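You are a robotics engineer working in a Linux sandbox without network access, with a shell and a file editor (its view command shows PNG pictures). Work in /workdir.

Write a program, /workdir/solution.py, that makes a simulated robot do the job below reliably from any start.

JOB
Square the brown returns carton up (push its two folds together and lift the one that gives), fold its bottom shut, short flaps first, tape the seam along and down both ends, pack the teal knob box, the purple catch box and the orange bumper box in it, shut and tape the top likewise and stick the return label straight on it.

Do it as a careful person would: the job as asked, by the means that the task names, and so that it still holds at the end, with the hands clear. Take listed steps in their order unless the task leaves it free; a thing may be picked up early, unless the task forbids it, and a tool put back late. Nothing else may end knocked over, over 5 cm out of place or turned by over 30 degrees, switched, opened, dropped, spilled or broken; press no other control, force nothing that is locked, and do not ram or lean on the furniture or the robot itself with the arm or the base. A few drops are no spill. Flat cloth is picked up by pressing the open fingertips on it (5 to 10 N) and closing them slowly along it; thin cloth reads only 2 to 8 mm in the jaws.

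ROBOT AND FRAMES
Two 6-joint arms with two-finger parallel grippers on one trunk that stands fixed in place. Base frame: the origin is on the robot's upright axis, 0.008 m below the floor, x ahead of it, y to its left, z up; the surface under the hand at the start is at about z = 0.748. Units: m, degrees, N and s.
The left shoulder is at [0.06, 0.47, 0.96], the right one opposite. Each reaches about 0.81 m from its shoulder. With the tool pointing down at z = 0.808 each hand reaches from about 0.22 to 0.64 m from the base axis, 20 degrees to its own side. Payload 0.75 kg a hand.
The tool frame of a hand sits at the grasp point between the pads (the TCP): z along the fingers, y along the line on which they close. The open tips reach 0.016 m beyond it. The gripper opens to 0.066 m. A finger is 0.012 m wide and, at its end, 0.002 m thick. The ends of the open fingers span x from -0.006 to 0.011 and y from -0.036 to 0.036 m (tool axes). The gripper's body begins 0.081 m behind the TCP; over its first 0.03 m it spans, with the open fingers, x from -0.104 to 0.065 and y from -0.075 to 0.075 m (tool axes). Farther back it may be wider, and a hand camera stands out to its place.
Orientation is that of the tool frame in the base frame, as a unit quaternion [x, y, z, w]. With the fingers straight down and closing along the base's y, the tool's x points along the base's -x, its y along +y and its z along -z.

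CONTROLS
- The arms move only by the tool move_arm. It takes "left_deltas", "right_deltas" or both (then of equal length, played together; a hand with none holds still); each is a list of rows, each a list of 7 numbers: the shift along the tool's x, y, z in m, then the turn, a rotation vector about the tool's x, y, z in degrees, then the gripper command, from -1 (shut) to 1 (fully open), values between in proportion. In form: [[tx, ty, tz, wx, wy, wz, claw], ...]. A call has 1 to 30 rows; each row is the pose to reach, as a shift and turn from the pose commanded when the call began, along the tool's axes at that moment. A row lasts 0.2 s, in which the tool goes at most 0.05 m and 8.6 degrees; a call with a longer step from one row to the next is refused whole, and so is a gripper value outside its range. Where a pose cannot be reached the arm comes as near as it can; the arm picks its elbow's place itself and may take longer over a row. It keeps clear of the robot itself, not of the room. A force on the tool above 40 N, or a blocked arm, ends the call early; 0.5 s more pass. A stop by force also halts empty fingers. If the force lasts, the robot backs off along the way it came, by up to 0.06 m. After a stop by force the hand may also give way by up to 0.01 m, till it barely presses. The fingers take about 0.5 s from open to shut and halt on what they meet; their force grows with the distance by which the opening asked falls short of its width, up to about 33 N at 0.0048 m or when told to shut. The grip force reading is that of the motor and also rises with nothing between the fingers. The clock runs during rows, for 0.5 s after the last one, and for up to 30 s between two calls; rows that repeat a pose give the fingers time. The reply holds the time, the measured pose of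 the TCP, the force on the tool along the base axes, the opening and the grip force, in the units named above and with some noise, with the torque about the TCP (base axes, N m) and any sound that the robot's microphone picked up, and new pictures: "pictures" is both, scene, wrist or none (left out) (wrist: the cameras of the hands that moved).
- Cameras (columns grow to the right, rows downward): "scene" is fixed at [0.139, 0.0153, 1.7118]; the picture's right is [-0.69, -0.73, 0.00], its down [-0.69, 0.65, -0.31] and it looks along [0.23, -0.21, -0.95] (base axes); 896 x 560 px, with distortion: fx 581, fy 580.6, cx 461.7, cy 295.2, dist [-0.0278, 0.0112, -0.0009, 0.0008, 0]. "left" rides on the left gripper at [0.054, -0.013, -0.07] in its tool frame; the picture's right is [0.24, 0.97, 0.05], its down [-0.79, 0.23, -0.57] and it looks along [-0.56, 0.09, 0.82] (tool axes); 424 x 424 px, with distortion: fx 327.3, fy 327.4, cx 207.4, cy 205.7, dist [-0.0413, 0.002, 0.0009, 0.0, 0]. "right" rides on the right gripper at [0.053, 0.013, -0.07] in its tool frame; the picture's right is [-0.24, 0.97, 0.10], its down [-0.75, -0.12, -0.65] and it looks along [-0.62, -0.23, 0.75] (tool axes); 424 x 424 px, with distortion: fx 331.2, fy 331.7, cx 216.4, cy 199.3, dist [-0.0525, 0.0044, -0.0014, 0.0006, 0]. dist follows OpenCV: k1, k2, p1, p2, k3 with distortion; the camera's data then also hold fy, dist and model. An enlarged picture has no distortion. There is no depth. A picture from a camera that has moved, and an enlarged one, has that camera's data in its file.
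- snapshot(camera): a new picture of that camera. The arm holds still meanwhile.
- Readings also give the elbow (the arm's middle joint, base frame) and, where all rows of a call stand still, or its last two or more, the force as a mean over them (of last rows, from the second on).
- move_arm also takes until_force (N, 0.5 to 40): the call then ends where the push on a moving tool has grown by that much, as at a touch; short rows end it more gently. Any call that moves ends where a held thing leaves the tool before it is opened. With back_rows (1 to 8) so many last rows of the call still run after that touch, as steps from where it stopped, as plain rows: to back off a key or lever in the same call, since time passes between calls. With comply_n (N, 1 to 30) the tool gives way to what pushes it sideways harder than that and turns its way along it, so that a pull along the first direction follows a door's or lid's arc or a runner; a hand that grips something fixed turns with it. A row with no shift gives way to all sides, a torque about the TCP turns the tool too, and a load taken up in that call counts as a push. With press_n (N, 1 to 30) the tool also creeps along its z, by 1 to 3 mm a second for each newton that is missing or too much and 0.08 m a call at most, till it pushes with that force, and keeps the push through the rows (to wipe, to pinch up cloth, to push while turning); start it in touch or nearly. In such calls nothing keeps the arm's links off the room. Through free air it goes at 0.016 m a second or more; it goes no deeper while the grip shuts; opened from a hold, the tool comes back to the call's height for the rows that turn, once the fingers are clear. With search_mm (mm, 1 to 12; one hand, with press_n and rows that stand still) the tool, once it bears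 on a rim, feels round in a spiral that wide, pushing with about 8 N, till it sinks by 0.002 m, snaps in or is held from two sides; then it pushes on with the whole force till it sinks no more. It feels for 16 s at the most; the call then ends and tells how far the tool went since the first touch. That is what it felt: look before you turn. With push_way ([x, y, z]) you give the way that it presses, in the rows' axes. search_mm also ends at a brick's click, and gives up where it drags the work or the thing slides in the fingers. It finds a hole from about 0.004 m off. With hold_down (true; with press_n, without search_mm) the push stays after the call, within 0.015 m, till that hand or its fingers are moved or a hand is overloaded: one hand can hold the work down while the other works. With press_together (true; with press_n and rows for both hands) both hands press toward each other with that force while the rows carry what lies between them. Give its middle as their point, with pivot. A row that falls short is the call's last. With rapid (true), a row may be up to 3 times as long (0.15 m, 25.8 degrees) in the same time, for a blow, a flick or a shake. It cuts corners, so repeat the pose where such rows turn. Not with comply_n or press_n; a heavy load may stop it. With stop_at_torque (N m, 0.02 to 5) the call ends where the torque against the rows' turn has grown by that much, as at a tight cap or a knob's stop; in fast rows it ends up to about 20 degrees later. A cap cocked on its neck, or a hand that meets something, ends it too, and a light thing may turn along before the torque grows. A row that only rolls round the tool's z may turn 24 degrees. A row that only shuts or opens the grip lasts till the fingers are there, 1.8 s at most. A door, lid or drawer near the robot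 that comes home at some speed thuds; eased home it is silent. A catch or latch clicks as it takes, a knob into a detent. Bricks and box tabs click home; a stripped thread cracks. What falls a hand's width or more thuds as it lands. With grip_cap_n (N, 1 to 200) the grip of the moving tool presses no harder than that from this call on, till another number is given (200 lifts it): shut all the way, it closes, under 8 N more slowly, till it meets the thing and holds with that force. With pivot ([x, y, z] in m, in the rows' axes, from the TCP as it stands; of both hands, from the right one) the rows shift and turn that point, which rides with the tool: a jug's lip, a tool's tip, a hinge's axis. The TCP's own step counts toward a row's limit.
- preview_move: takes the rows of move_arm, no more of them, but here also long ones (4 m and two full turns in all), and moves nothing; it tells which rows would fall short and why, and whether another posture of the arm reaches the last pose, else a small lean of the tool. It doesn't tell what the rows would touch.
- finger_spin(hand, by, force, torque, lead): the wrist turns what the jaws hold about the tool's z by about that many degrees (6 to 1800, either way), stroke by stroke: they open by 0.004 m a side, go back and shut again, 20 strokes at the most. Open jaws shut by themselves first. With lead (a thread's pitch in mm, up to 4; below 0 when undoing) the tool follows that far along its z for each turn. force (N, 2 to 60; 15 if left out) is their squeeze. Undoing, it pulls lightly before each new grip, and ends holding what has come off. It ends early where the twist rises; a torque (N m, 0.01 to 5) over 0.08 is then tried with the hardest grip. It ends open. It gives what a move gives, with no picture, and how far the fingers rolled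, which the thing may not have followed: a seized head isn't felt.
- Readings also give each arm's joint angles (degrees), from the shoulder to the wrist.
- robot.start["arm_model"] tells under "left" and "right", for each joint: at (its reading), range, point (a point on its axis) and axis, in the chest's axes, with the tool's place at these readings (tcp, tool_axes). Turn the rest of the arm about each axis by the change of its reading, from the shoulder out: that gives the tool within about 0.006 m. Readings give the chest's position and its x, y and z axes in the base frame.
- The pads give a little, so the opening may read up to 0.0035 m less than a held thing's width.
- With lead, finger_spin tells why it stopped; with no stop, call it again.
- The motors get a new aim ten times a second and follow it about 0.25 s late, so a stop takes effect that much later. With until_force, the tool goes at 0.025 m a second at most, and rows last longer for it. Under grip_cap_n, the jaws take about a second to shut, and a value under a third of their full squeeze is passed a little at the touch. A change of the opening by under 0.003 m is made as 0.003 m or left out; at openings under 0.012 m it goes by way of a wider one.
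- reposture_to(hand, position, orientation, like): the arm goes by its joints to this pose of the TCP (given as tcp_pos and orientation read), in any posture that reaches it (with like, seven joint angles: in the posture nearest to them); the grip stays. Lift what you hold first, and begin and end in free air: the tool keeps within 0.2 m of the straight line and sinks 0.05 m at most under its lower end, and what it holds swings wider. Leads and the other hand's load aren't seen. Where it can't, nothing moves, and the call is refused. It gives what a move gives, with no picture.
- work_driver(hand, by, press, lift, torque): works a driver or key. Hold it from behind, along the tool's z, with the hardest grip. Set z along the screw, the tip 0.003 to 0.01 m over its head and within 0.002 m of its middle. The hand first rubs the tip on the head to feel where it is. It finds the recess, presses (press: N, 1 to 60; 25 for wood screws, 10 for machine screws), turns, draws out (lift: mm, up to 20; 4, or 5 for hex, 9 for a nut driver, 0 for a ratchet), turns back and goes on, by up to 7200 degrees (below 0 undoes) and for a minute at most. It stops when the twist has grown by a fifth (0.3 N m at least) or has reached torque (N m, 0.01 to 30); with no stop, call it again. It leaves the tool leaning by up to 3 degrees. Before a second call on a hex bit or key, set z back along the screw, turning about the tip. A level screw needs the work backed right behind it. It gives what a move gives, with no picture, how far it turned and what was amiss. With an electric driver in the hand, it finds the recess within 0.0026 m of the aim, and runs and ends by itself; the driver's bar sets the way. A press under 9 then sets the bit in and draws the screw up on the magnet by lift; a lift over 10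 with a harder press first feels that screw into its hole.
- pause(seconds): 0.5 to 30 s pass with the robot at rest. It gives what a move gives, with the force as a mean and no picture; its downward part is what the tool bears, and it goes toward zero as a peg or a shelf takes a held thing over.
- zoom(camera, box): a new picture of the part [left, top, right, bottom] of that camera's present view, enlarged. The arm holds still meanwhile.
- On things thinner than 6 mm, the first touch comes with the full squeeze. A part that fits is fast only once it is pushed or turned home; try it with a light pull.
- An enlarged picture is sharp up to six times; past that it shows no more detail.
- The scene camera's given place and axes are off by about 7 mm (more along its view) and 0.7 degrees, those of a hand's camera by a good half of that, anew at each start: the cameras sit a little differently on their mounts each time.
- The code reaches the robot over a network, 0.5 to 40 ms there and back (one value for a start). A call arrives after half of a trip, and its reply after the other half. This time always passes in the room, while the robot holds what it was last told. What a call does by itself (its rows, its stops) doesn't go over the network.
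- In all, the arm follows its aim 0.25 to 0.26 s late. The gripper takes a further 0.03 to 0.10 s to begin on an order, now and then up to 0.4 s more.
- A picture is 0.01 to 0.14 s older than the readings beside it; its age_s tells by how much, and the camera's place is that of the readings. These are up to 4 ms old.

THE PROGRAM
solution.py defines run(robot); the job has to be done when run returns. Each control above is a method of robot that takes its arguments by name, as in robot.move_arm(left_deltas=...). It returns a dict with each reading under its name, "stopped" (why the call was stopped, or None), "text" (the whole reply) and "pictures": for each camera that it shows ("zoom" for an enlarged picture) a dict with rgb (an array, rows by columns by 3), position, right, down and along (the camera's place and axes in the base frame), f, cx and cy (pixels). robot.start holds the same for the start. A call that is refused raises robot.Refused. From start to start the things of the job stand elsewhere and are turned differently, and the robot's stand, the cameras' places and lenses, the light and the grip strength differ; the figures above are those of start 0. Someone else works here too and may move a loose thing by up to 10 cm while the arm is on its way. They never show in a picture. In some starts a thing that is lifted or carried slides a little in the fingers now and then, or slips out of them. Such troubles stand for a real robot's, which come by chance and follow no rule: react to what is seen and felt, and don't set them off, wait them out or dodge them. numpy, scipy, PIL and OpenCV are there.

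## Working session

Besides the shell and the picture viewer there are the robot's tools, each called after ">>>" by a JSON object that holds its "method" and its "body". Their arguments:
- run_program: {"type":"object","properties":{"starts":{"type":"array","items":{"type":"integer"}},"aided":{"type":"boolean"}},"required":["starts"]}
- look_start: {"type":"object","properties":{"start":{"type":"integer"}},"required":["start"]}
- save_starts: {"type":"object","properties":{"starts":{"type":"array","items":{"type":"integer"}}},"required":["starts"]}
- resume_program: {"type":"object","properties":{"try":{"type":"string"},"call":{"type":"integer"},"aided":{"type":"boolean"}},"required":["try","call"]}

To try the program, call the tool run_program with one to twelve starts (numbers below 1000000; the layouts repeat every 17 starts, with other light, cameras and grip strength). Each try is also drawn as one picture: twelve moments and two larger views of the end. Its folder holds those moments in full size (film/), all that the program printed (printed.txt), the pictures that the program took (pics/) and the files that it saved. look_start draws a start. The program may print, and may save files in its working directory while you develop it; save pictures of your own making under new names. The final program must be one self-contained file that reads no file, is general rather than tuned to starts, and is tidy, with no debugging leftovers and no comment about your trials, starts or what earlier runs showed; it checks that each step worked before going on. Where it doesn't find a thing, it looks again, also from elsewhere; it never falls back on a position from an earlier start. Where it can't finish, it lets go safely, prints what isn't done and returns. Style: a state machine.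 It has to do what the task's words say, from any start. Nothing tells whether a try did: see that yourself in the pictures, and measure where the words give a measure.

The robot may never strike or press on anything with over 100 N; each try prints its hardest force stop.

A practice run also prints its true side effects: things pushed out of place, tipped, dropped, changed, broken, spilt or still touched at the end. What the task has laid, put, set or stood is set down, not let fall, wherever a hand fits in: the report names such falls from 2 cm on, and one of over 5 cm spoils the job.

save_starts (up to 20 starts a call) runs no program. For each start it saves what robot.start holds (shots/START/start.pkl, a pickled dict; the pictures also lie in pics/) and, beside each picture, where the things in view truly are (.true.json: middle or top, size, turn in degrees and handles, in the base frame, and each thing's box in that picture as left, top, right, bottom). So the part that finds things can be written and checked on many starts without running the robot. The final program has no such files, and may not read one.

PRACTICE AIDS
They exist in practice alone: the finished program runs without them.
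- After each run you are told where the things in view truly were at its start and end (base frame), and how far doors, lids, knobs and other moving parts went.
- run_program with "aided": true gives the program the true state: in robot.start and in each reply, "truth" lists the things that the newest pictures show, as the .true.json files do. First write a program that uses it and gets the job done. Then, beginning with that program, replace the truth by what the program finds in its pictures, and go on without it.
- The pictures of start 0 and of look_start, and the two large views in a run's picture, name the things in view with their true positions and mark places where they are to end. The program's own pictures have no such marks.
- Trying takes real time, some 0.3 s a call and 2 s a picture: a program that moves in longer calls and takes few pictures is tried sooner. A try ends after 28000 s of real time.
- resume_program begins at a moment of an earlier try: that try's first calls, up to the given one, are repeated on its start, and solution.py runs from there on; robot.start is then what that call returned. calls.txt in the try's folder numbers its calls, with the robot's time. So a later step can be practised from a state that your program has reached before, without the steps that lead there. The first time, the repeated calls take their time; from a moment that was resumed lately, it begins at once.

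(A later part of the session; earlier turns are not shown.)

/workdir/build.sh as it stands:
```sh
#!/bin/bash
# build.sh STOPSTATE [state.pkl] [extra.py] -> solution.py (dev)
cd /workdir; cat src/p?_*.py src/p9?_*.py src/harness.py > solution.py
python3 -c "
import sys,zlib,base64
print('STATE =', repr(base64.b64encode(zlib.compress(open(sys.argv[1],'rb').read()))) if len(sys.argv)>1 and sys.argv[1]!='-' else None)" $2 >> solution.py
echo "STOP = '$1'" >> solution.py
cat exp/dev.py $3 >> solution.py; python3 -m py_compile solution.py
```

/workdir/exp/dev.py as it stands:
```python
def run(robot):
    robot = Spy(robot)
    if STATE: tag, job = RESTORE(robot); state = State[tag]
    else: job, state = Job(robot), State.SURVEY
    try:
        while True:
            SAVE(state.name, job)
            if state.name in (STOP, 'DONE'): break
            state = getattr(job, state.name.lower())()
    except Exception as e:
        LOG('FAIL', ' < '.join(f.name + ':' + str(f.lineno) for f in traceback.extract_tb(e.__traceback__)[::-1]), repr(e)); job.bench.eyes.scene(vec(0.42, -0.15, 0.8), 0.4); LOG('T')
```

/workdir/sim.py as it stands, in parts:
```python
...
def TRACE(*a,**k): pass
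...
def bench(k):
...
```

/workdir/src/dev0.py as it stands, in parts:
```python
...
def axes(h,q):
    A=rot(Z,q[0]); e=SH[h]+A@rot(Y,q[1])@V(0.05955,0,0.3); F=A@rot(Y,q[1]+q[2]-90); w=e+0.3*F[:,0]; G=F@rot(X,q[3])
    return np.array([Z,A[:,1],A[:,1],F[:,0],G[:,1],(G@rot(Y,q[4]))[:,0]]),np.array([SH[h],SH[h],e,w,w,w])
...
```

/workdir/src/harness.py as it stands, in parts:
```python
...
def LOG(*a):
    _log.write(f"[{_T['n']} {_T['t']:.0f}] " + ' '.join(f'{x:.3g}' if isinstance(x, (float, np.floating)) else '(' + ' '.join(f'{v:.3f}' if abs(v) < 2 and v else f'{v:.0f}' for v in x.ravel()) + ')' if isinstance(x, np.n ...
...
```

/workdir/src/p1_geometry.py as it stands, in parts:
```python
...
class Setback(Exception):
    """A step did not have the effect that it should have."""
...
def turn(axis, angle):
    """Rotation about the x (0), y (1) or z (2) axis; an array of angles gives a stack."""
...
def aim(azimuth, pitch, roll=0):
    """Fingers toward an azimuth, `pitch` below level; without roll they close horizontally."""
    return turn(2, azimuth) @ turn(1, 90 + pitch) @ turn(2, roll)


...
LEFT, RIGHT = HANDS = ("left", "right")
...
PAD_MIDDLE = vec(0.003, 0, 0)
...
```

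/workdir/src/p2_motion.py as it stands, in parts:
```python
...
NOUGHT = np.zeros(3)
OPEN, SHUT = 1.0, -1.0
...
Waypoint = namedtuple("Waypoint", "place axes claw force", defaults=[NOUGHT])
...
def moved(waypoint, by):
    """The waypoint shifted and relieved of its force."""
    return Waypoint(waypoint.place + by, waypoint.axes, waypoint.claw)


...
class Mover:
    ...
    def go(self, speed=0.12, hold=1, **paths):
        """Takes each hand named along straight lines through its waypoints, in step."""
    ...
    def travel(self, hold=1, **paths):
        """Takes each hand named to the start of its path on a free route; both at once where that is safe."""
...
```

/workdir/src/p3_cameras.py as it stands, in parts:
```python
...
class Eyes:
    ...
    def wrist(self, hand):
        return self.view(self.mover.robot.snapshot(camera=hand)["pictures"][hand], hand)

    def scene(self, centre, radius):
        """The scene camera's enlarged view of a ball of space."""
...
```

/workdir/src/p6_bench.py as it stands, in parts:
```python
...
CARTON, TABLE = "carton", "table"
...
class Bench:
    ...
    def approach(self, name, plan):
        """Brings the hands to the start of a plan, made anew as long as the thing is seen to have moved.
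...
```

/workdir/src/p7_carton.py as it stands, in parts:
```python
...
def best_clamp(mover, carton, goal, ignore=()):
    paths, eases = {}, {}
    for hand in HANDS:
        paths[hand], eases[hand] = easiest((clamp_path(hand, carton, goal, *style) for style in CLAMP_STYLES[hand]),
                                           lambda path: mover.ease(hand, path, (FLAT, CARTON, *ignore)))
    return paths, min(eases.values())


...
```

View /workdir/v/a.jpg

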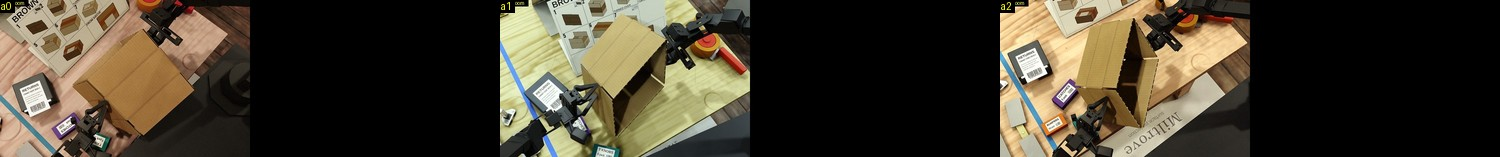

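```bash
cd /workdir && sed -n '/^CLAMP_FORCE/,/^def best_clamp/p' runs/062_start4/solution.py; sed -n '/STAND_UP/,$p' runs/062_start4/log.txt | cut -c1-150; sed -n '/^def carry/,/^def /p' runs/062_start4/solution.py | head -24
```

```text
CLAMP_FORCE = {BOTTOM_UP: 10, UPRIGHT: 10}
CLAMP_OFFSET = {BOTTOM_UP: 0.024 * Y, UPRIGHT: 0.008 * Z}


def fingers_on(point, inward, wish, sense, slant=45):
    """The pose of shut fingers on a face, leaning from `inward` toward the direction wished for.

    Their tips only have a hold with the whole edge on the face, so they lean about that edge.
    """
    edge = unit(np.cross(inward, wish))
    along = to_matrix(edge * min(slant, math.degrees(math.acos(inward @ wish)))) @ inward
    axes = frame(along, sense * np.cross(along, edge))
    return point - axes @ PAD_MIDDLE, axes


def clamp_path(hand, carton, goal, pitch, sense):
    """The way of a hand that bears on an end wall while the carton is lifted, rolled and set down.

    The shut right fingers are a pivot. The open left ones drive the roll and keep the tube square.
    """
    spin, force = carton.roll_to(goal), CLAMP_FORCE[goal.posture]
    high = vec(*goal.centre[:2], goal.params[3] + 0.18)
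    rolling_yaw = min(carton.yaw, -55)
    stations = [(carton.centre, carton.yaw, 0, 1), (vec(*carton.centre[:2], high[2] - 0.02), carton.yaw, 0, 0.7)]
    stations += [(high, rolling_yaw, share, 0) for share in np.linspace(0, 1, 9)]
    stations += [(high, (rolling_yaw + goal.yaw) / 2, 1, 0.4), (high - 0.02 * Z, goal.yaw, 1, 0.7),
                 (goal.centre + 0.002 * Z, goal.yaw, 1, 1)]
    path = []
    for centre, yaw, share, lean in stations:
        inward = heading(yaw + 180 * (hand == RIGHT))
        point = (centre - (END_FACE + 0.002) * inward
                 + turn(2, yaw) @ turn(0, (share - 1) * spin) @ CLAMP_OFFSET[goal.posture])
        if hand == RIGHT:
            path.append(Waypoint(*fingers_on(point, inward, aim(90, pitch)[:, 2], sense), SHUT, force * inward))
        else:
            axes = aim(yaw, lean * pitch, 90 + share * spin)
            lead = 0.034 * sin(lean * pitch) * (goal.posture == UPRIGHT)
            path.append(Waypoint(point - lead * inward - axes @ PAD_MIDDLE, axes, OPEN, force * inward))
    first, last = (moved(waypoint, -0.02 * unit(waypoint.force)) for waypoint in (path[0], path[-1]))
    return [moved(first, 0.07 * Z - 0.02 * unit(path[0].force)), first, moved(path[0], NOUGHT), *path,
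            moved(path[-1], NOUGHT), last, moved(last, 0.05 * Z - 0.01 * unit(path[-1].force))]


def best_clamp(mover, carton, goal, ignore=()):
[92 196] ==== STATE STAND_UP
[92 196] spot (0.382 -0.148 -37 0.743)
[96 203] carton (0.376 0.006 -62 0.743 93 0 0 0 0) 0.357 0.357 | LW=93 RW=93 [0.373, 0.001, 0.745] y-63.0 t0
[100 210] T err [-1, -1, 2] [-5, -1, -1] | LW=83 RW=83 [0.362, 0.017, 0.829] y-63.0 t1
[102 213] T err [-1, 0, -2] [-6, 0, 2] | LW=89 RW=89 [0.373, -0.151, 0.846] y-63.0 t1
[104 216] T err [-2, -1, 1] [-5, -1, 0] | LW=90 RW=90 [0.324, -0.178, 0.87] y-64.0 t45
[106 218] T err [-1, -1, 0] [-4, 0, 2] | LW=90 RW=90 [0.306, -0.188, 0.922] y-63.0 t90
[108 220] T err [2, 1, 3] [-5, -4, 0] | LW=92 RW=92 [0.328, -0.214, 0.902] y-39.0 t89
[110 222] T err [-1, 1, 0] [-5, -2, 1] | LW=91 RW=91 [0.327, -0.213, 0.872] y-39.0 t90
[115 230] carton (0.382 -0.146 -37 0.743 90 0.986 -0.953 0.335 -0.514) 0.361 0.361 | LW=90 RW=90 [0.328, -0.212, 0.87] y-38.0 t90
[115 230] ==== STATE FOLD_SHORT
def carry(bench, goal):
    """Takes the carton between both hands and sets it down as `goal` stands."""
    mover = bench.mover
    paths = bench.approach(CARTON, lambda: best_clamp(mover, bench.things[CARTON], goal)[0])

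    def go(speed, start, end=None):
        mover.go(speed, **{hand: path[start:end] for hand, path in paths.items()})

    go(0.08, 1, 2)
    go(0.04, 2, 4)
    for start, end in ((4, 5), (5, 6), (6, 10), (10, 14), (14, -4)):
        go(0.08, start, end)
        TRACE(mover, bench, True)
        if sum(mover.overshoot(hand) for hand in HANDS) > 0.012:
            raise Setback("the carton has slipped out of the hands")
    go(0.05, -4, -3)
    TRACE(mover, bench, True)
    go(0.06, -3)
    bench.note(CARTON, goal)
    return bench.look(CARTON, step_back=True)


# ---------------------------------------------------------------- folding its flaps
```

```bash
cd /workdir && tail -7 runs/063_start0/readings.txt; tail -7 runs/063_start0/calls.txt | cut -c1-120; sed -n '/^def best_clamp/,/^def /p' runs/062_start4/solution.py | head -8; ./P 063_start0 1 700 65
```

```text
[52, [0.3118, 0.0621, 0.9134], [5.1, -8.7, -2.4], 0.0, [0.3905, -0.3435, 0.9145], [0.8, 0.4, 0.3], 0.02]
[53, [0.3118, 0.0621, 0.9134], [5.7, -8.2, -3.6], 0.0, [0.3965, -0.3631, 0.9638], [0.9, -0.2, -5.1], 0.02]
[54, [0.1718, 0.0869, 1.073], [0.3, -0.4, -6.4], 0.066, [0.2805, -0.364, 1.0978], [1.4, 0.5, -4.4], 0.066]
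[58, [0.3085, -0.0145, 0.9189], [1.2, -2.1, 3.0], 0.066, [0.3767, -0.3464, 0.9317], [1.1, -0.7, 4.0], 0.0]
[62, [0.3132, -0.0315, 0.8507], [-4.0, 4.9, 5.2], 0.066, [0.3729, -0.3273, 0.8597], [1.8, -0.3, 3.2], 0.0]
[63, [0.3081, -0.0615, 0.8571], [-2.3, 6.6, -0.7], 0.066, [0.357, -0.2924, 0.8667], [3.9, -2.2, -4.8], 0.0]
[64, [0.3063, -0.0616, 0.9303], [4.5, -6.4, -7.4], 0.066, [0.3589, -0.2915, 0.9431], [1.4, -1.2, -6.1], 0.0]
60 133.5 s snapshot
61 133.6 s snapshot
62 136.1 s move_arm
63 138.5 s move_arm
64 140.2 s move_arm
65 140.2 s zoom
66 140.2 s zoom
def best_clamp(mover, carton, goal, ignore=()):
    styles = {LEFT: itertools.product((12,) if goal.posture == BOTTOM_UP else (30, 42, 18), (1,)),
              RIGHT: itertools.product((35, 45, 25), (1, -1))}
    paths, eases = {}, {}
    for hand in HANDS:
        paths[hand], eases[hand] = easiest((clamp_path(hand, carton, goal, *style) for style in styles[hand]),
                                           lambda path: mover.ease(hand, path, (FLAT, CARTON, *ignore)))
    return paths, min(eases.values())
```

View /workdir/v/a.jpg

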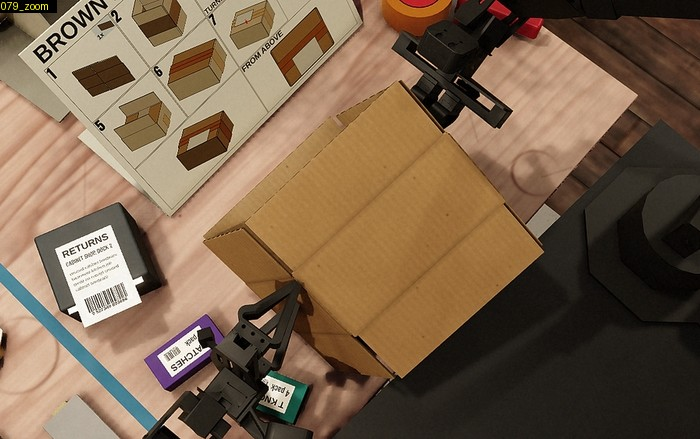

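```bash
cd /workdir && cat > exp/c1.py <<'EOF'
def carry(bench, goal):
    mover = bench.mover
    paths = bench.approach(CARTON, lambda: best_clamp(mover, bench.things[CARTON], goal)[0])
    c = bench.things[CARTON]
    for h in HANDS: LOG(h, paths[h][3].axes[:, 2], paths[h][3].axes[:, 1], (paths[h][3].place - c.centre) @ turn(2, c.yaw))
    mover.go(0.08, **{h: p[1:2] for h, p in paths.items()})
    for f in (0, .2, .4, .6, .8, 1):
        mover.go(0.04, **{h: [p[3]._replace(force=f * p[3].force)] for h, p in paths.items()})
        TRACE(mover, bench, True)
        bench.eyes.wrist(LEFT); bench.eyes.wrist(RIGHT)
    raise Setback("x")
EOF
./build.sh TAKE_GUN runs/063_start0/state_057.pkl exp/c1.py
```

```text
(no output)
```

>>> {"method": "resume_program", "body": {"try": "063_start0", "call": 57, "aided": true}}

```text
start 0: the program ran to its end; ended at 141 s after 30 calls; force stops 0; side effects: w carton right is still touched; w carton left is still touched; picture: runs/064_start0/film.png
truly, at the start (base frame, m): brown returns carton middle [0.357, -0.201, 0.75], turned -76.0 degrees; teal knob box middle [0.276, 0.021, 0.766], turned 25.0 degrees; brown returns carton inside top [0.313, -0.212, 0.826], turned -76.0 degrees; purple catch box middle [0.389, 0.064, 0.765], turned 85.0 degrees; orange bumper box middle [0.256, 0.129, 0.763], turned 48.0 degrees; return label middle [0.53, 0.081, 0.823], turned -108.0 degrees; door panel middle [0.395, 0.228, 0.763], turned 4.0 degrees; door panel middle [0.26, 0.218, 0.763], turned 4.0 degrees; label feeder middle [0.554, 0.073, 0.785], turned -108.0 degrees; brown returns carton front bottom flap middle [0.27, -0.223, 0.75], turned to 0.0 degrees (shut 90.0, open 0.0); brown returns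 carton left bottom flap middle [0.266, -0.188, 0.756], turned to 0.0 degrees (shut 90.0, open 0.0); brown returns carton left wall middle [0.348, -0.167, 0.756], turned to 2.0 degrees (shut 90.0, open 0.0); brown returns carton back wall middle [0.393, -0.346, 0.759], turned to 178.0 degrees (shut 90.0, open 0.0); brown returns carton back bottom flap middle [0.307, -0.368, 0.759], turned to 0.0 degrees (shut 90.0, open 0.0); brown returns carton left top flap middle [0.43, -0.146, 0.756], turned to 0.0 degrees (shut 90.0, open 0.0); brown returns carton front top flap middle [0.443, -0.179, 0.75], turned to 0.0 degrees (shut 90.0, open 0.0)
truly, at the end (base frame, m): brown returns carton middle [0.331, -0.164, 0.792], turned -80.0 degrees; teal knob box middle [0.276, 0.021, 0.766], turned 25.0 degrees; purple catch box middle [0.389, 0.064, 0.765], turned 85.0 degrees; orange bumper box middle [0.256, 0.129, 0.763], turned 48.0 degrees; return label middle [0.53, 0.081, 0.823], turned -108.0 degrees; brown returns carton left wall middle [0.314, -0.073, 0.833], turned to 60.4 degrees (shut 90.0, open 0.0); brown returns carton right wall middle [0.352, -0.282, 0.903], turned to 60.4 degrees (shut 90.0, open 0.0); brown returns carton left bottom flap middle [0.23, -0.089, 0.833], turned to -0.0 degrees (shut 90.0, open 0.0); brown returns carton right top flap middle [0.435, -0.266, 0.903], turned to 0.0 degrees (shut 90.0, open 0.0); brown returns carton left top flap middle [0.397, -0.058, 0.833], turned to -0.0 degrees (shut 90.0, open 0.0); brown returns carton right bottom flap middle [0.268, -0.297, 0.902], turned to 0.0 degrees (shut 90.0, open 0.0); brown returns carton back wall middle [0.335, -0.191, 0.943], turned to 119.6 degrees (shut 90.0, open 0.0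); brown returns carton front bottom flap middle [0.243, -0.18, 0.792], turned to 0.1 degrees (shut 90.0, open 0.0); brown returns carton back top flap middle [0.422, -0.175, 0.943], turned to 0.0 degrees (shut 90.0, open 0.0); brown returns carton front top flap middle [0.418, -0.148, 0.793], turned to 0.4 degrees (shut 90.0, open 0.0); brown returns carton back bottom flap middle [0.248, -0.207, 0.943], turned to 0.0 degrees (shut 90.0, open 0.0)
truly, parts that move: brown returns carton front bottom flap turns from 90 (shut) to 0 (open) degrees: 0 at the start, 0 to 0.1 on the way, 0.1 at the end; brown returns carton left bottom flap turns from 90 (shut) to 0 (open) degrees: 0 at the start, 0 to 0 on the way, -0 at the end; brown returns carton left wall turns from 90 (shut) to 0 (open) degrees: 2 at the start, 2 to 135 on the way, 60.4 at the end; brown returns carton back wall turns from 90 (shut) to 0 (open) degrees: 178 at the start, 45 to 178 on the way, 119.6 at the end; brown returns carton back bottom flap turns from 90 (shut) to 0 (open) degrees: 0 at the start, 0 to 0 on the way, 0 at the end; brown returns carton left top flap turns from 90 (shut) to 0 (open) degrees: 0 at the start, 0 to 0 on the way, -0 at the end; brown returns carton front top flap turns from 90 (shut) to 0 (open) degrees: 0 at the start, 0 to 0.4 on the way, 0.4 at the end; brown returns carton back top flap turns from 90 (shut) to 0 (open) degrees: 0 at the start, 0 to 0 on the way, 0 at the end
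```

```bash
cd /workdir && W=150 ./L
```

```text
## runs/064_start0
[57 126] ==== STATE STAND_UP
[57 126] spot (0.350 -0.180 -37 0.749)
[61 132] carton (0.348 -0.187 -79 0.749 93 0 0 0 0) 0.419 0.419 | LW=93 RW=93 [0.348, -0.186, 0.75] y-79.0 t0
[61 132] left (0.188 -0.960 -0.208) (0.040 -0.204 0.978) (-0.115 -0.003 0.024)
[61 132] right (0.000 0.819 -0.574) (-1.000 0.000 0) (0.114 0.000 0.026)
[64 136] T [1,2,0] [1,-4,-2] | LW=88 RW=88 [0.348, -0.18, 0.75] y-79.0 t0
[68 137] T [-1,0,0] [-1,-1,0] | LW=78 RW=78 [0.342, -0.16, 0.753] y-79.0 t0
[72 138] T [-1,0,0] [-4,3,1] | LW=73 RW=73 [0.341, -0.16, 0.763] y-79.0 t5
[76 139] T [-4,-3,1] [-7,9,2] | LW=67 RW=67 [0.338, -0.161, 0.775] y-79.0 t11
[80 140] T [-6,-4,3] [-10,13,4] | LW=64 RW=64 [0.336, -0.162, 0.782] y-79.0 t14
[84 141] T [-10,-7,5] [-13,17,5] | LW=60 RW=60 [0.331, -0.164, 0.792] y-80.0 t19
[86 141] FAIL carry:2141 < set_up:1962 < stand_up:1991 < run:2128 Setback('x')
[87 141] T | LW=60 RW=60 [0.331, -0.164, 0.792] y-80.0 t19
```

```bash
cd /workdir && ./P 064_start0 3 420 69 70 72 85 86 84; grep -l "061\|friction" exp/*.py | tail -3; sed -n '/^def run/,$p' runs/061_start17/solution.py | tail -32
```

```text
    else: job, state = Job(robot), State.SURVEY
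    try:
        while True:
            SAVE(state.name, job)
            if state.name in (STOP, 'DONE'): break
            state = getattr(job, state.name.lower())()
    except Exception as e:
        LOG('FAIL', ' < '.join(f.name + ':' + str(f.lineno) for f in traceback.extract_tb(e.__traceback__)[::-1]), repr(e)); job.bench.eyes.scene(vec(0.42, -0.15, 0.8), 0.4); LOG('T')
def _t(self):
    b, m = self.bench, self.mover
    o, ax = b.things[FLAT].pose
    P = o + ax @ vec(0.15, 0.02, FOLD_HEIGHT + BOARD)
    az = bearing(RIGHT, P); t = heading(az + 90)
    for pitch, roll, claw in [(90,0,-1),(80,0,-1),(70,0,-1),(60,0,-1),(45,0,-1),(105,0,-1),(115,0,-1),(60,0,1),(60,45,-1),(75,45,-1),(78,90,-1),(68,90,-1),(60,90,-1),(52,90,-1),(42,90,-1),(55,90,1),(70,90,1),(55,-90,-1),(70,-90,-1)]:
        axes = aim(az, pitch, roll)
        w = 0.002 + 0.0165 * (claw + 1)
        low = min((axes @ vec(x, y, 0))[2] for x in (-0.003, 0.009) for y in (-w, w))
        d = Waypoint(P - low * Z, axes, claw, -12 * Z)
        try:
            m.travel(right=[moved(d, 0.03 * Z), d])
            m.go(0.05, 2, right=[moved(d, NOUGHT), d])
            f0 = np.array(m.reading['right_force']); e0 = m.true_pose(RIGHT)[0] - d.place
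            k = 1e-3 / ((forward(RIGHT, m.arms[RIGHT].q + deflection(RIGHT, m.arms[RIGHT].q, d.place, t))[0] - d.place) @ t)
            out = []
            for s in (0.016, -0.016):
                m.go(0.04, 3, right=[d._replace(place=d.place + s * t)])
                out.append(round(1000 * (m.true_pose(RIGHT)[0] - d.place) @ t, 1))
            m.go(0.05, right=[d, moved(d, NOUGHT), moved(d, 0.03 * Z)])
            LOG(pitch, roll, claw, 'dz', round(e0[2] * 1000, 1), 'fz', f0[2], 'slid', *out, 'k', k, 'mu>=', k * (16 - (out[0] - out[1]) / 2) / 12)
        except Setback as e: LOG(pitch, roll, claw, e)
    raise Setback('x')
Job.open_up = _t
```

View /workdir/v/a.jpg

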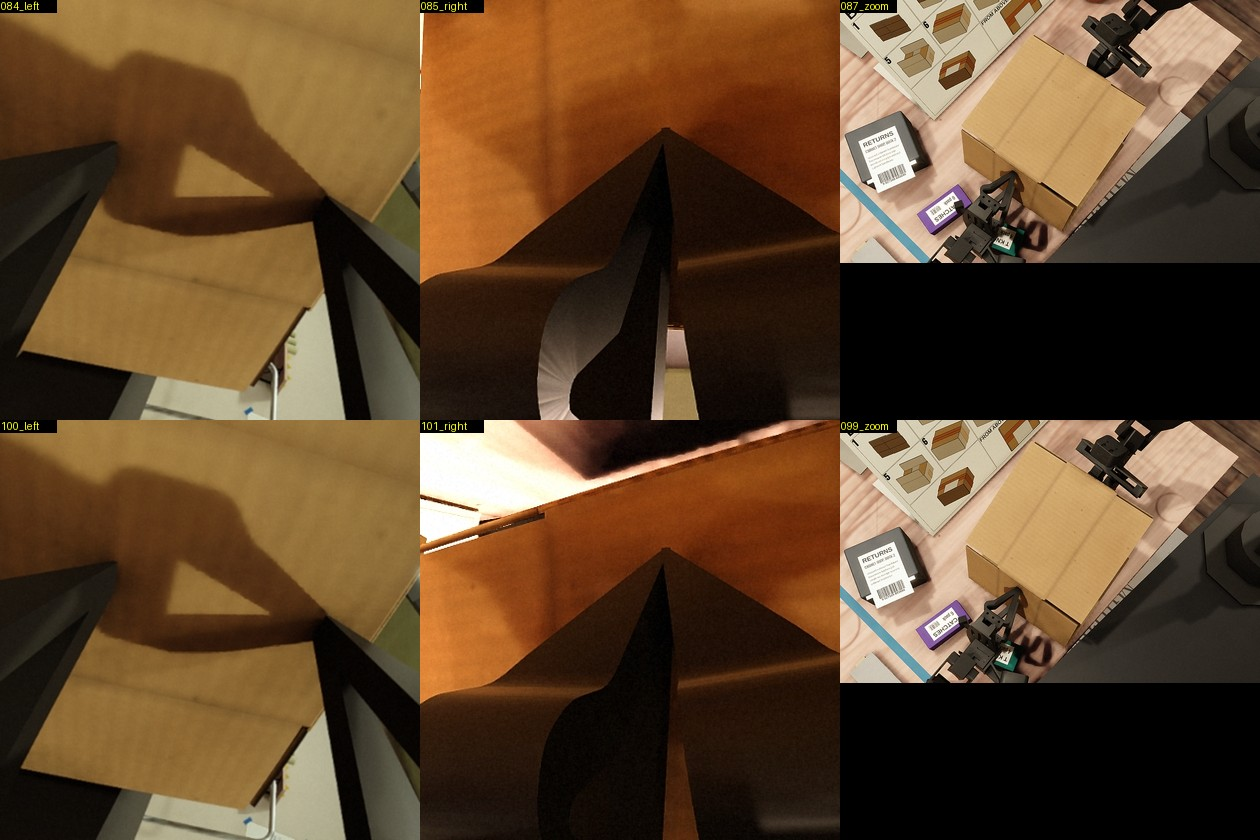

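```bash
cd /workdir && cat > exp/c1.py <<'EOF'
def carry(bench, goal):
    mover = bench.mover
    paths = bench.approach(CARTON, lambda: best_clamp(mover, bench.things[CARTON], goal)[0])
    c = bench.things[CARTON]
    mover.go(0.08, **{h: p[1:2] for h, p in paths.items()})
    L, R = paths[LEFT][3], paths[RIGHT][3]
    P = R.place + R.axes @ PAD_MIDDLE; az = c.yaw + 180
    for sw, pitch, roll, claw in [(0, 35, 0, -0.8), (0, 35, 0, 0), (0, 20, 0, -1), (0, 10, 0, -1), (0, 0, 0, -1), (0, 35, 45, -1), (0, 35, 70, -1), (0, 35, 90, -1), (0, 20, 90, -1), (0, 50, 90, -1), (0, 35, 130, -1), (0, 35, 0, -1)]:
        ax = aim(az + sw, pitch, roll); W = Waypoint(P - ax @ PAD_MIDDLE, ax, claw, R.force)
        try:
            mover.go(0.08, right=[moved(W, 0.02 * c.along)])
            LOG('try', sw, pitch, roll, claw)
            for f in (0, 0.4, 0.7, 0.7):
                mover.go(0.04, 3, left=[L._replace(force=f * L.force)], right=[W._replace(force=f * W.force)])
                if f: TRACE(mover, bench, True)
            mover.go(0.04, left=[moved(L, NOUGHT)], right=[moved(W, 0.02 * c.along)])
        except Setback as e: LOG(e)
    raise Setback("x")
EOF
./build.sh TAKE_GUN runs/063_start0/state_057.pkl exp/c1.py
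```

```text
(no output)
```

>>> {"method": "resume_program", "body": {"try": "063_start0", "call": 57, "aided": true}}

```text
start 0: the program ran to its end; ended at 251 s after 114 calls; force stops 0; side effects: the hand isn't clear of w knob box; picture: runs/065_start0/film.png
truly, at the start (base frame, m): brown returns carton middle [0.357, -0.201, 0.75], turned -76.0 degrees; teal knob box middle [0.276, 0.021, 0.766], turned 25.0 degrees; brown returns carton inside top [0.313, -0.212, 0.826], turned -76.0 degrees; purple catch box middle [0.389, 0.064, 0.765], turned 85.0 degrees; orange bumper box middle [0.256, 0.129, 0.763], turned 48.0 degrees; return label middle [0.53, 0.081, 0.823], turned -108.0 degrees; door panel middle [0.395, 0.228, 0.763], turned 4.0 degrees; door panel middle [0.26, 0.218, 0.763], turned 4.0 degrees; label feeder middle [0.554, 0.073, 0.785], turned -108.0 degrees; brown returns carton front bottom flap middle [0.27, -0.223, 0.75], turned to 0.0 degrees (shut 90.0, open 0.0); brown returns carton left bottom flap middle [0.266, -0.188, 0.756], turned to 0.0 degrees (shut 90.0, open 0.0); brown returns carton left wall middle [0.348, -0.167, 0.756], turned to 2.0 degrees (shut 90.0, open 0.0); brown returns carton back wall middle [0.393, -0.346, 0.759], turned to 178.0 degrees (shut 90.0, open 0.0); brown returns carton back bottom flap middle [0.307, -0.368, 0.759], turned to 0.0 degrees (shut 90.0, open 0.0); brown returns carton left top flap middle [0.43, -0.146, 0.756], turned to 0.0 degrees (shut 90.0, open 0.0); brown returns carton front top flap middle [0.443, -0.179, 0.75], turned to 0.0 degrees (shut 90.0, open 0.0)
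truly, at the end (base frame, m): brown returns carton middle [0.317, -0.169, 0.75], turned -79.0 degrees; teal knob box middle [0.276, 0.021, 0.766], turned 25.0 degrees; purple catch box middle [0.389, 0.064, 0.765], turned 85.0 degrees; orange bumper box middle [0.256, 0.129, 0.763], turned 48.0 degrees; return label middle [0.53, 0.081, 0.823], turned -108.0 degrees; brown returns carton left wall middle [0.298, -0.074, 0.825], turned to 78.5 degrees (shut 90.0, open 0.0); brown returns carton right wall middle [0.341, -0.293, 0.825], turned to 78.5 degrees (shut 90.0, open 0.0); brown returns carton left top flap middle [0.382, -0.057, 0.825], turned to 0.0 degrees (shut 90.0, open 0.0); brown returns carton right top flap middle [0.424, -0.277, 0.824], turned to -0.0 degrees (shut 90.0, open 0.0); brown returns carton left bottom flap middle [0.215, -0.09, 0.825], turned to -0.0 degrees (shut 90.0, open 0.0); brown returns carton right bottom flap middle [0.258, -0.309, 0.824], turned to -0.0 degrees (shut 90.0, open 0.0); brown returns carton back wall middle [0.323, -0.198, 0.9], turned to 101.5 degrees (shut 90.0, open 0.0); brown returns carton back top flap middle [0.41, -0.181, 0.9], turned to 0.1 degrees (shut 90.0, open 0.0); brown returns carton front top flap middle [0.404, -0.152, 0.75], turned to 0.5 degrees (shut 90.0, open 0.0); brown returns carton back bottom flap middle [0.235, -0.215, 0.9], turned to 0.0 degrees (shut 90.0, open 0.0); brown returns carton front bottom flap middle [0.23, -0.186, 0.75], turned to 1.1 degrees (shut 90.0, open 0.0)
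truly, parts that move: brown returns carton front bottom flap turns from 90 (shut) to 0 (open) degrees: 0 at the start, 0 to 1.1 on the way, 1.1 at the end; brown returns carton left bottom flap turns from 90 (shut) to 0 (open) degrees: 0 at the start, 0 to 0 on the way, -0 at the end; brown returns carton left wall turns from 90 (shut) to 0 (open) degrees: 2 at the start, 2 to 92.7 on the way, 78.5 at the end; brown returns carton back wall turns from 90 (shut) to 0 (open) degrees: 178 at the start, 87.3 to 178 on the way, 101.5 at the end; brown returns carton back bottom flap turns from 90 (shut) to 0 (open) degrees: 0 at the start, 0 to 0 on the way, 0 at the end; brown returns carton left top flap turns from 90 (shut) to 0 (open) degrees: 0 at the start, 0 to 0 on the way, 0 at the end; brown returns carton front top flap turns from 90 (shut) to 0 (open) degrees: 0 at the start, 0 to 0.5 on the way, 0.5 at the end; brown returns carton right bottom flap turns from 90 (shut) to 0 (open) degrees: 0 at the start, 0 to 0 on the way, -0 at the end
```

```bash
cd /workdir && W=150 ./L | sed 's/RW=[0-9]* //; s/^\[[0-9 ]*\] //; s/\[0\.[0-9]*, [-0-9.]*, [0-9.]*\] y[-0-9.]* //' | tr '\n' ' ' | sed 's/try/\ntry/g'
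```

```text
## runs/065_start0 ==== STATE STAND_UP spot (0.350 -0.180 -37 0.749) carton (0.348 -0.187 -79 0.749 93 0 0 0 0) 0.41 0.41 | LW=93 t0 
try 0 35 0 -0.8 T [-2,-1,1] [-4,3,1] | LW=73 t6 T [-4,-4,3] [-9,10,2] | LW=66 t13 T [-4,-4,3] [-9,10,2] | LW=66 t13 
try 0 35 0 0 T [-1,-1,1] [-3,3,2] | LW=73 t5 T [-4,-3,2] [-9,9,2] | LW=67 t12 T [-4,-3,2] [-9,9,2] | LW=67 t12 
try 0 20 0 -1 T [1,0,-2] [-2,2,0] | LW=75 t3 T [-3,-5,2] [-7,9,2] | LW=67 t12 T [-3,-5,2] [-7,9,2] | LW=67 t12 
try 0 10 0 -1 T [3,0,0] [0,1,-1] | LW=78 t0 T [3,0,0] [0,1,0] | LW=78 t0 T [3,0,0] [0,1,0] | LW=78 t0 
try 0 0 0 -1 T [1,0,-1] [-2,1,-1] | LW=78 t0 T [0,-1,-1] [-2,1,0] | LW=78 t0 T [0,-1,-1] [-2,1,0] | LW=78 t0 
try 0 35 45 -1 T [0,0,-1] [-3,3,2] | LW=73 t5 T [-7,-4,1] [-9,10,2] | LW=66 t12 T [-7,-4,1] [-9,10,2] | LW=66 t12 
try 0 35 70 -1 T [0,0,-2] [-4,1,1] | LW=77 t1 T [1,-1,1] [-5,1,2] | LW=77 t2 T [1,-1,1] [-5,1,2] | LW=77 t2 
try 0 35 90 -1 T [-1,0,-2] [-4,1,1] | LW=78 t0 T [-1,0,-2] [-5,2,2] | LW=78 t1 T [-1,0,-2] [-5,2,2] | LW=78 t1 
try 0 20 90 -1 T [-1,1,-3] [-3,2,1] | LW=78 t0 T [-3,-3,1] [-7,8,3] | LW=70 t9 T [-3,-3,1] [-7,8,3] | LW=70 t9 
try 0 50 90 -1 T [2,1,-2] [-3,2,1] | LW=78 t0 T [2,1,-1] [-5,1,2] | LW=78 t0 T [2,1,-1] [-5,1,2] | LW=78 t0 
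try 0 35 130 -1 T [1,0,-2] [-6,3,1] | LW=73 t5 T [-1,-1,0] [-9,8,2] | LW=68 t10 T [-1,-1,0] [-9,8,2] | LW=68 t10 
try 0 35 0 -1 T [0,2,-3] [-4,1,3] | LW=75 t3 T [-3,-3,1] [-10,10,4] | LW=66 t13 T [-3,-3,1] [-10,10,4] | LW=66 t13 FAIL carry:2148 < set_up:1962 < stand_up:1991 < run:2128 Setback('x') T | LW=78 t0 
```

```bash
cd /workdir && cat > exp/c1.py <<'EOF'
def carry(bench, goal):
    mover = bench.mover
    paths = bench.approach(CARTON, lambda: best_clamp(mover, bench.things[CARTON], goal)[0])
    c = bench.things[CARTON]
    mover.go(0.08, **{h: p[1:2] for h, p in paths.items()})
    L, R = paths[LEFT][3], paths[RIGHT][3]
    P = R.place + R.axes @ PAD_MIDDLE; az = c.yaw + 180
    def W(pitch, roll, f): ax = aim(az, pitch, roll); return Waypoint(P - ax @ PAD_MIDDLE, ax, SHUT, f * R.force)
    def tilt():
        bench.eyes.scene(c.centre, 0.25); return _T['truth']['c']['tilt']
    for roll, f in [(0, 1.4), (0, 1.0), (90, 1.4), (90, 1.0), (90, 0.6), (-90, 1.0), (180, 1.0)]:
        out = []
        try:
            mover.travel(right=[moved(W(20, roll, 0), 0.03 * c.along), W(0, roll, 0), W(50, roll, 0)])
            p0 = 20 if roll == 180 else 3
            mover.go(0.08, right=[moved(W(p0, roll, 0), 0.02 * c.along)])
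            mover.go(0.04, left=[moved(L, NOUGHT)], right=[W(p0, roll, 0)])
            for pitch in (3, 8, 13, 18, 23, 28, 33, 38, 45):
                if pitch < p0: continue
                mover.go(0.04, 2, left=[L._replace(force=f * L.force)], right=[W(pitch, roll, f)])
                out.append(f'{pitch + 12}:{tilt()}')
                if _T['truth']['c']['tilt'] > 6: break
            mover.go(0.04, left=[moved(L, NOUGHT)], right=[moved(W(pitch, roll, 0), 0.02 * c.along)])
        except Setback as e: LOG(e)
        LOG(roll, f, *out)
    raise Setback("x")
EOF
./build.sh TAKE_GUN runs/063_start0/state_057.pkl exp/c1.py
```

```text
(no output)
```

>>> {"method": "resume_program", "body": {"try": "063_start0", "call": 57, "aided": true}}

```text
start 0: the program ran to its end; ended at 235 s after 103 calls; force stops 0; side effects: the hand isn't clear of w knob box; picture: runs/066_start0/film.png
truly, at the start (base frame, m): brown returns carton middle [0.357, -0.201, 0.75], turned -76.0 degrees; teal knob box middle [0.276, 0.021, 0.766], turned 25.0 degrees; brown returns carton inside top [0.313, -0.212, 0.826], turned -76.0 degrees; purple catch box middle [0.389, 0.064, 0.765], turned 85.0 degrees; orange bumper box middle [0.256, 0.129, 0.763], turned 48.0 degrees; return label middle [0.53, 0.081, 0.823], turned -108.0 degrees; door panel middle [0.395, 0.228, 0.763], turned 4.0 degrees; door panel middle [0.26, 0.218, 0.763], turned 4.0 degrees; label feeder middle [0.554, 0.073, 0.785], turned -108.0 degrees; brown returns carton front bottom flap middle [0.27, -0.223, 0.75], turned to 0.0 degrees (shut 90.0, open 0.0); brown returns carton left bottom flap middle [0.266, -0.188, 0.756], turned to 0.0 degrees (shut 90.0, open 0.0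); brown returns carton left wall middle [0.348, -0.167, 0.756], turned to 2.0 degrees (shut 90.0, open 0.0); brown returns carton back wall middle [0.393, -0.346, 0.759], turned to 178.0 degrees (shut 90.0, open 0.0); brown returns carton back bottom flap middle [0.307, -0.368, 0.759], turned to 0.0 degrees (shut 90.0, open 0.0); brown returns carton left top flap middle [0.43, -0.146, 0.756], turned to 0.0 degrees (shut 90.0, open 0.0); brown returns carton front top flap middle [0.443, -0.179, 0.75], turned to 0.0 degrees (shut 90.0, open 0.0)
truly, at the end (base frame, m): brown returns carton middle [0.317, -0.168, 0.75], turned -79.0 degrees; teal knob box middle [0.276, 0.021, 0.766], turned 25.0 degrees; purple catch box middle [0.389, 0.064, 0.765], turned 85.0 degrees; orange bumper box middle [0.256, 0.129, 0.763], turned 48.0 degrees; return label middle [0.53, 0.081, 0.823], turned -108.0 degrees; brown returns carton left wall middle [0.299, -0.072, 0.825], turned to 78.5 degrees (shut 90.0, open 0.0); brown returns carton right wall middle [0.341, -0.292, 0.825], turned to 78.5 degrees (shut 90.0, open 0.0); brown returns carton left top flap middle [0.383, -0.056, 0.825], turned to 0.0 degrees (shut 90.0, open 0.0); brown returns carton right top flap middle [0.425, -0.276, 0.824], turned to -0.0 degrees (shut 90.0, open 0.0); brown returns carton left bottom flap middle [0.216, -0.089, 0.825], turned to 0.7 degrees (shut 90.0, open 0.0); brown returns carton right bottom flap middle [0.258, -0.308, 0.824], turned to -0.0 degrees (shut 90.0, open 0.0); brown returns carton back wall middle [0.323, -0.197, 0.9], turned to 101.5 degrees (shut 90.0, open 0.0); brown returns carton back top flap middle [0.41, -0.18, 0.9], turned to 0.0 degrees (shut 90.0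, open 0.0); brown returns carton front top flap middle [0.405, -0.151, 0.75], turned to 0.5 degrees (shut 90.0, open 0.0); brown returns carton back bottom flap middle [0.236, -0.213, 0.9], turned to 0.0 degrees (shut 90.0, open 0.0); brown returns carton front bottom flap middle [0.23, -0.184, 0.75], turned to 1.2 degrees (shut 90.0, open 0.0)
truly, parts that move: brown returns carton front bottom flap turns from 90 (shut) to 0 (open) degrees: 0 at the start, 0 to 1.2 on the way, 1.2 at the end; brown returns carton left bottom flap turns from 90 (shut) to 0 (open) degrees: 0 at the start, 0 to 0.7 on the way, 0.7 at the end; brown returns carton left wall turns from 90 (shut) to 0 (open) degrees: 2 at the start, 2 to 92.7 on the way, 78.5 at the end; brown returns carton back wall turns from 90 (shut) to 0 (open) degrees: 178 at the start, 87.3 to 178 on the way, 101.5 at the end; brown returns carton back bottom flap turns from 90 (shut) to 0 (open) degrees: 0 at the start, 0 to 0 on the way, 0 at the end; brown returns carton left top flap turns from 90 (shut) to 0 (open) degrees: 0 at the start, 0 to 0 on the way, 0 at the end; brown returns carton front top flap turns from 90 (shut) to 0 (open) degrees: 0 at the start, 0 to 0.5 on the way, 0.5 at the end; brown returns carton right bottom flap turns from 90 (shut) to 0 (open) degrees: 0 at the start, 0 to 0 on the way, -0 at the end
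```

```bash
cd /workdir && W=150 ./L | tail -n +5
```

```text
[76 149] 0 1.4 15:1 20:0 25:0 30:0 35:23
[90 162] 0 1 15:1 20:1 25:0 30:4 35:16
[104 178] 90 1.4 15:1 20:1 25:1 30:1 35:21
[118 191] 90 1 15:1 20:0 25:0 30:0 35:14
[140 207] 90 0.6 15:1 20:1 25:1 30:1 35:4 40:4 45:4 50:4 57:4
[153 225] -90 1 15:1 20:1 25:1 30:8
[159 235] 180 1 35:14
[159 235] FAIL carry:2156 < set_up:1962 < stand_up:1991 < run:2128 Setback('x')
[160 235] T | LW=78 RW=78 [0.317, -0.168, 0.75] y-79.0 t0
```

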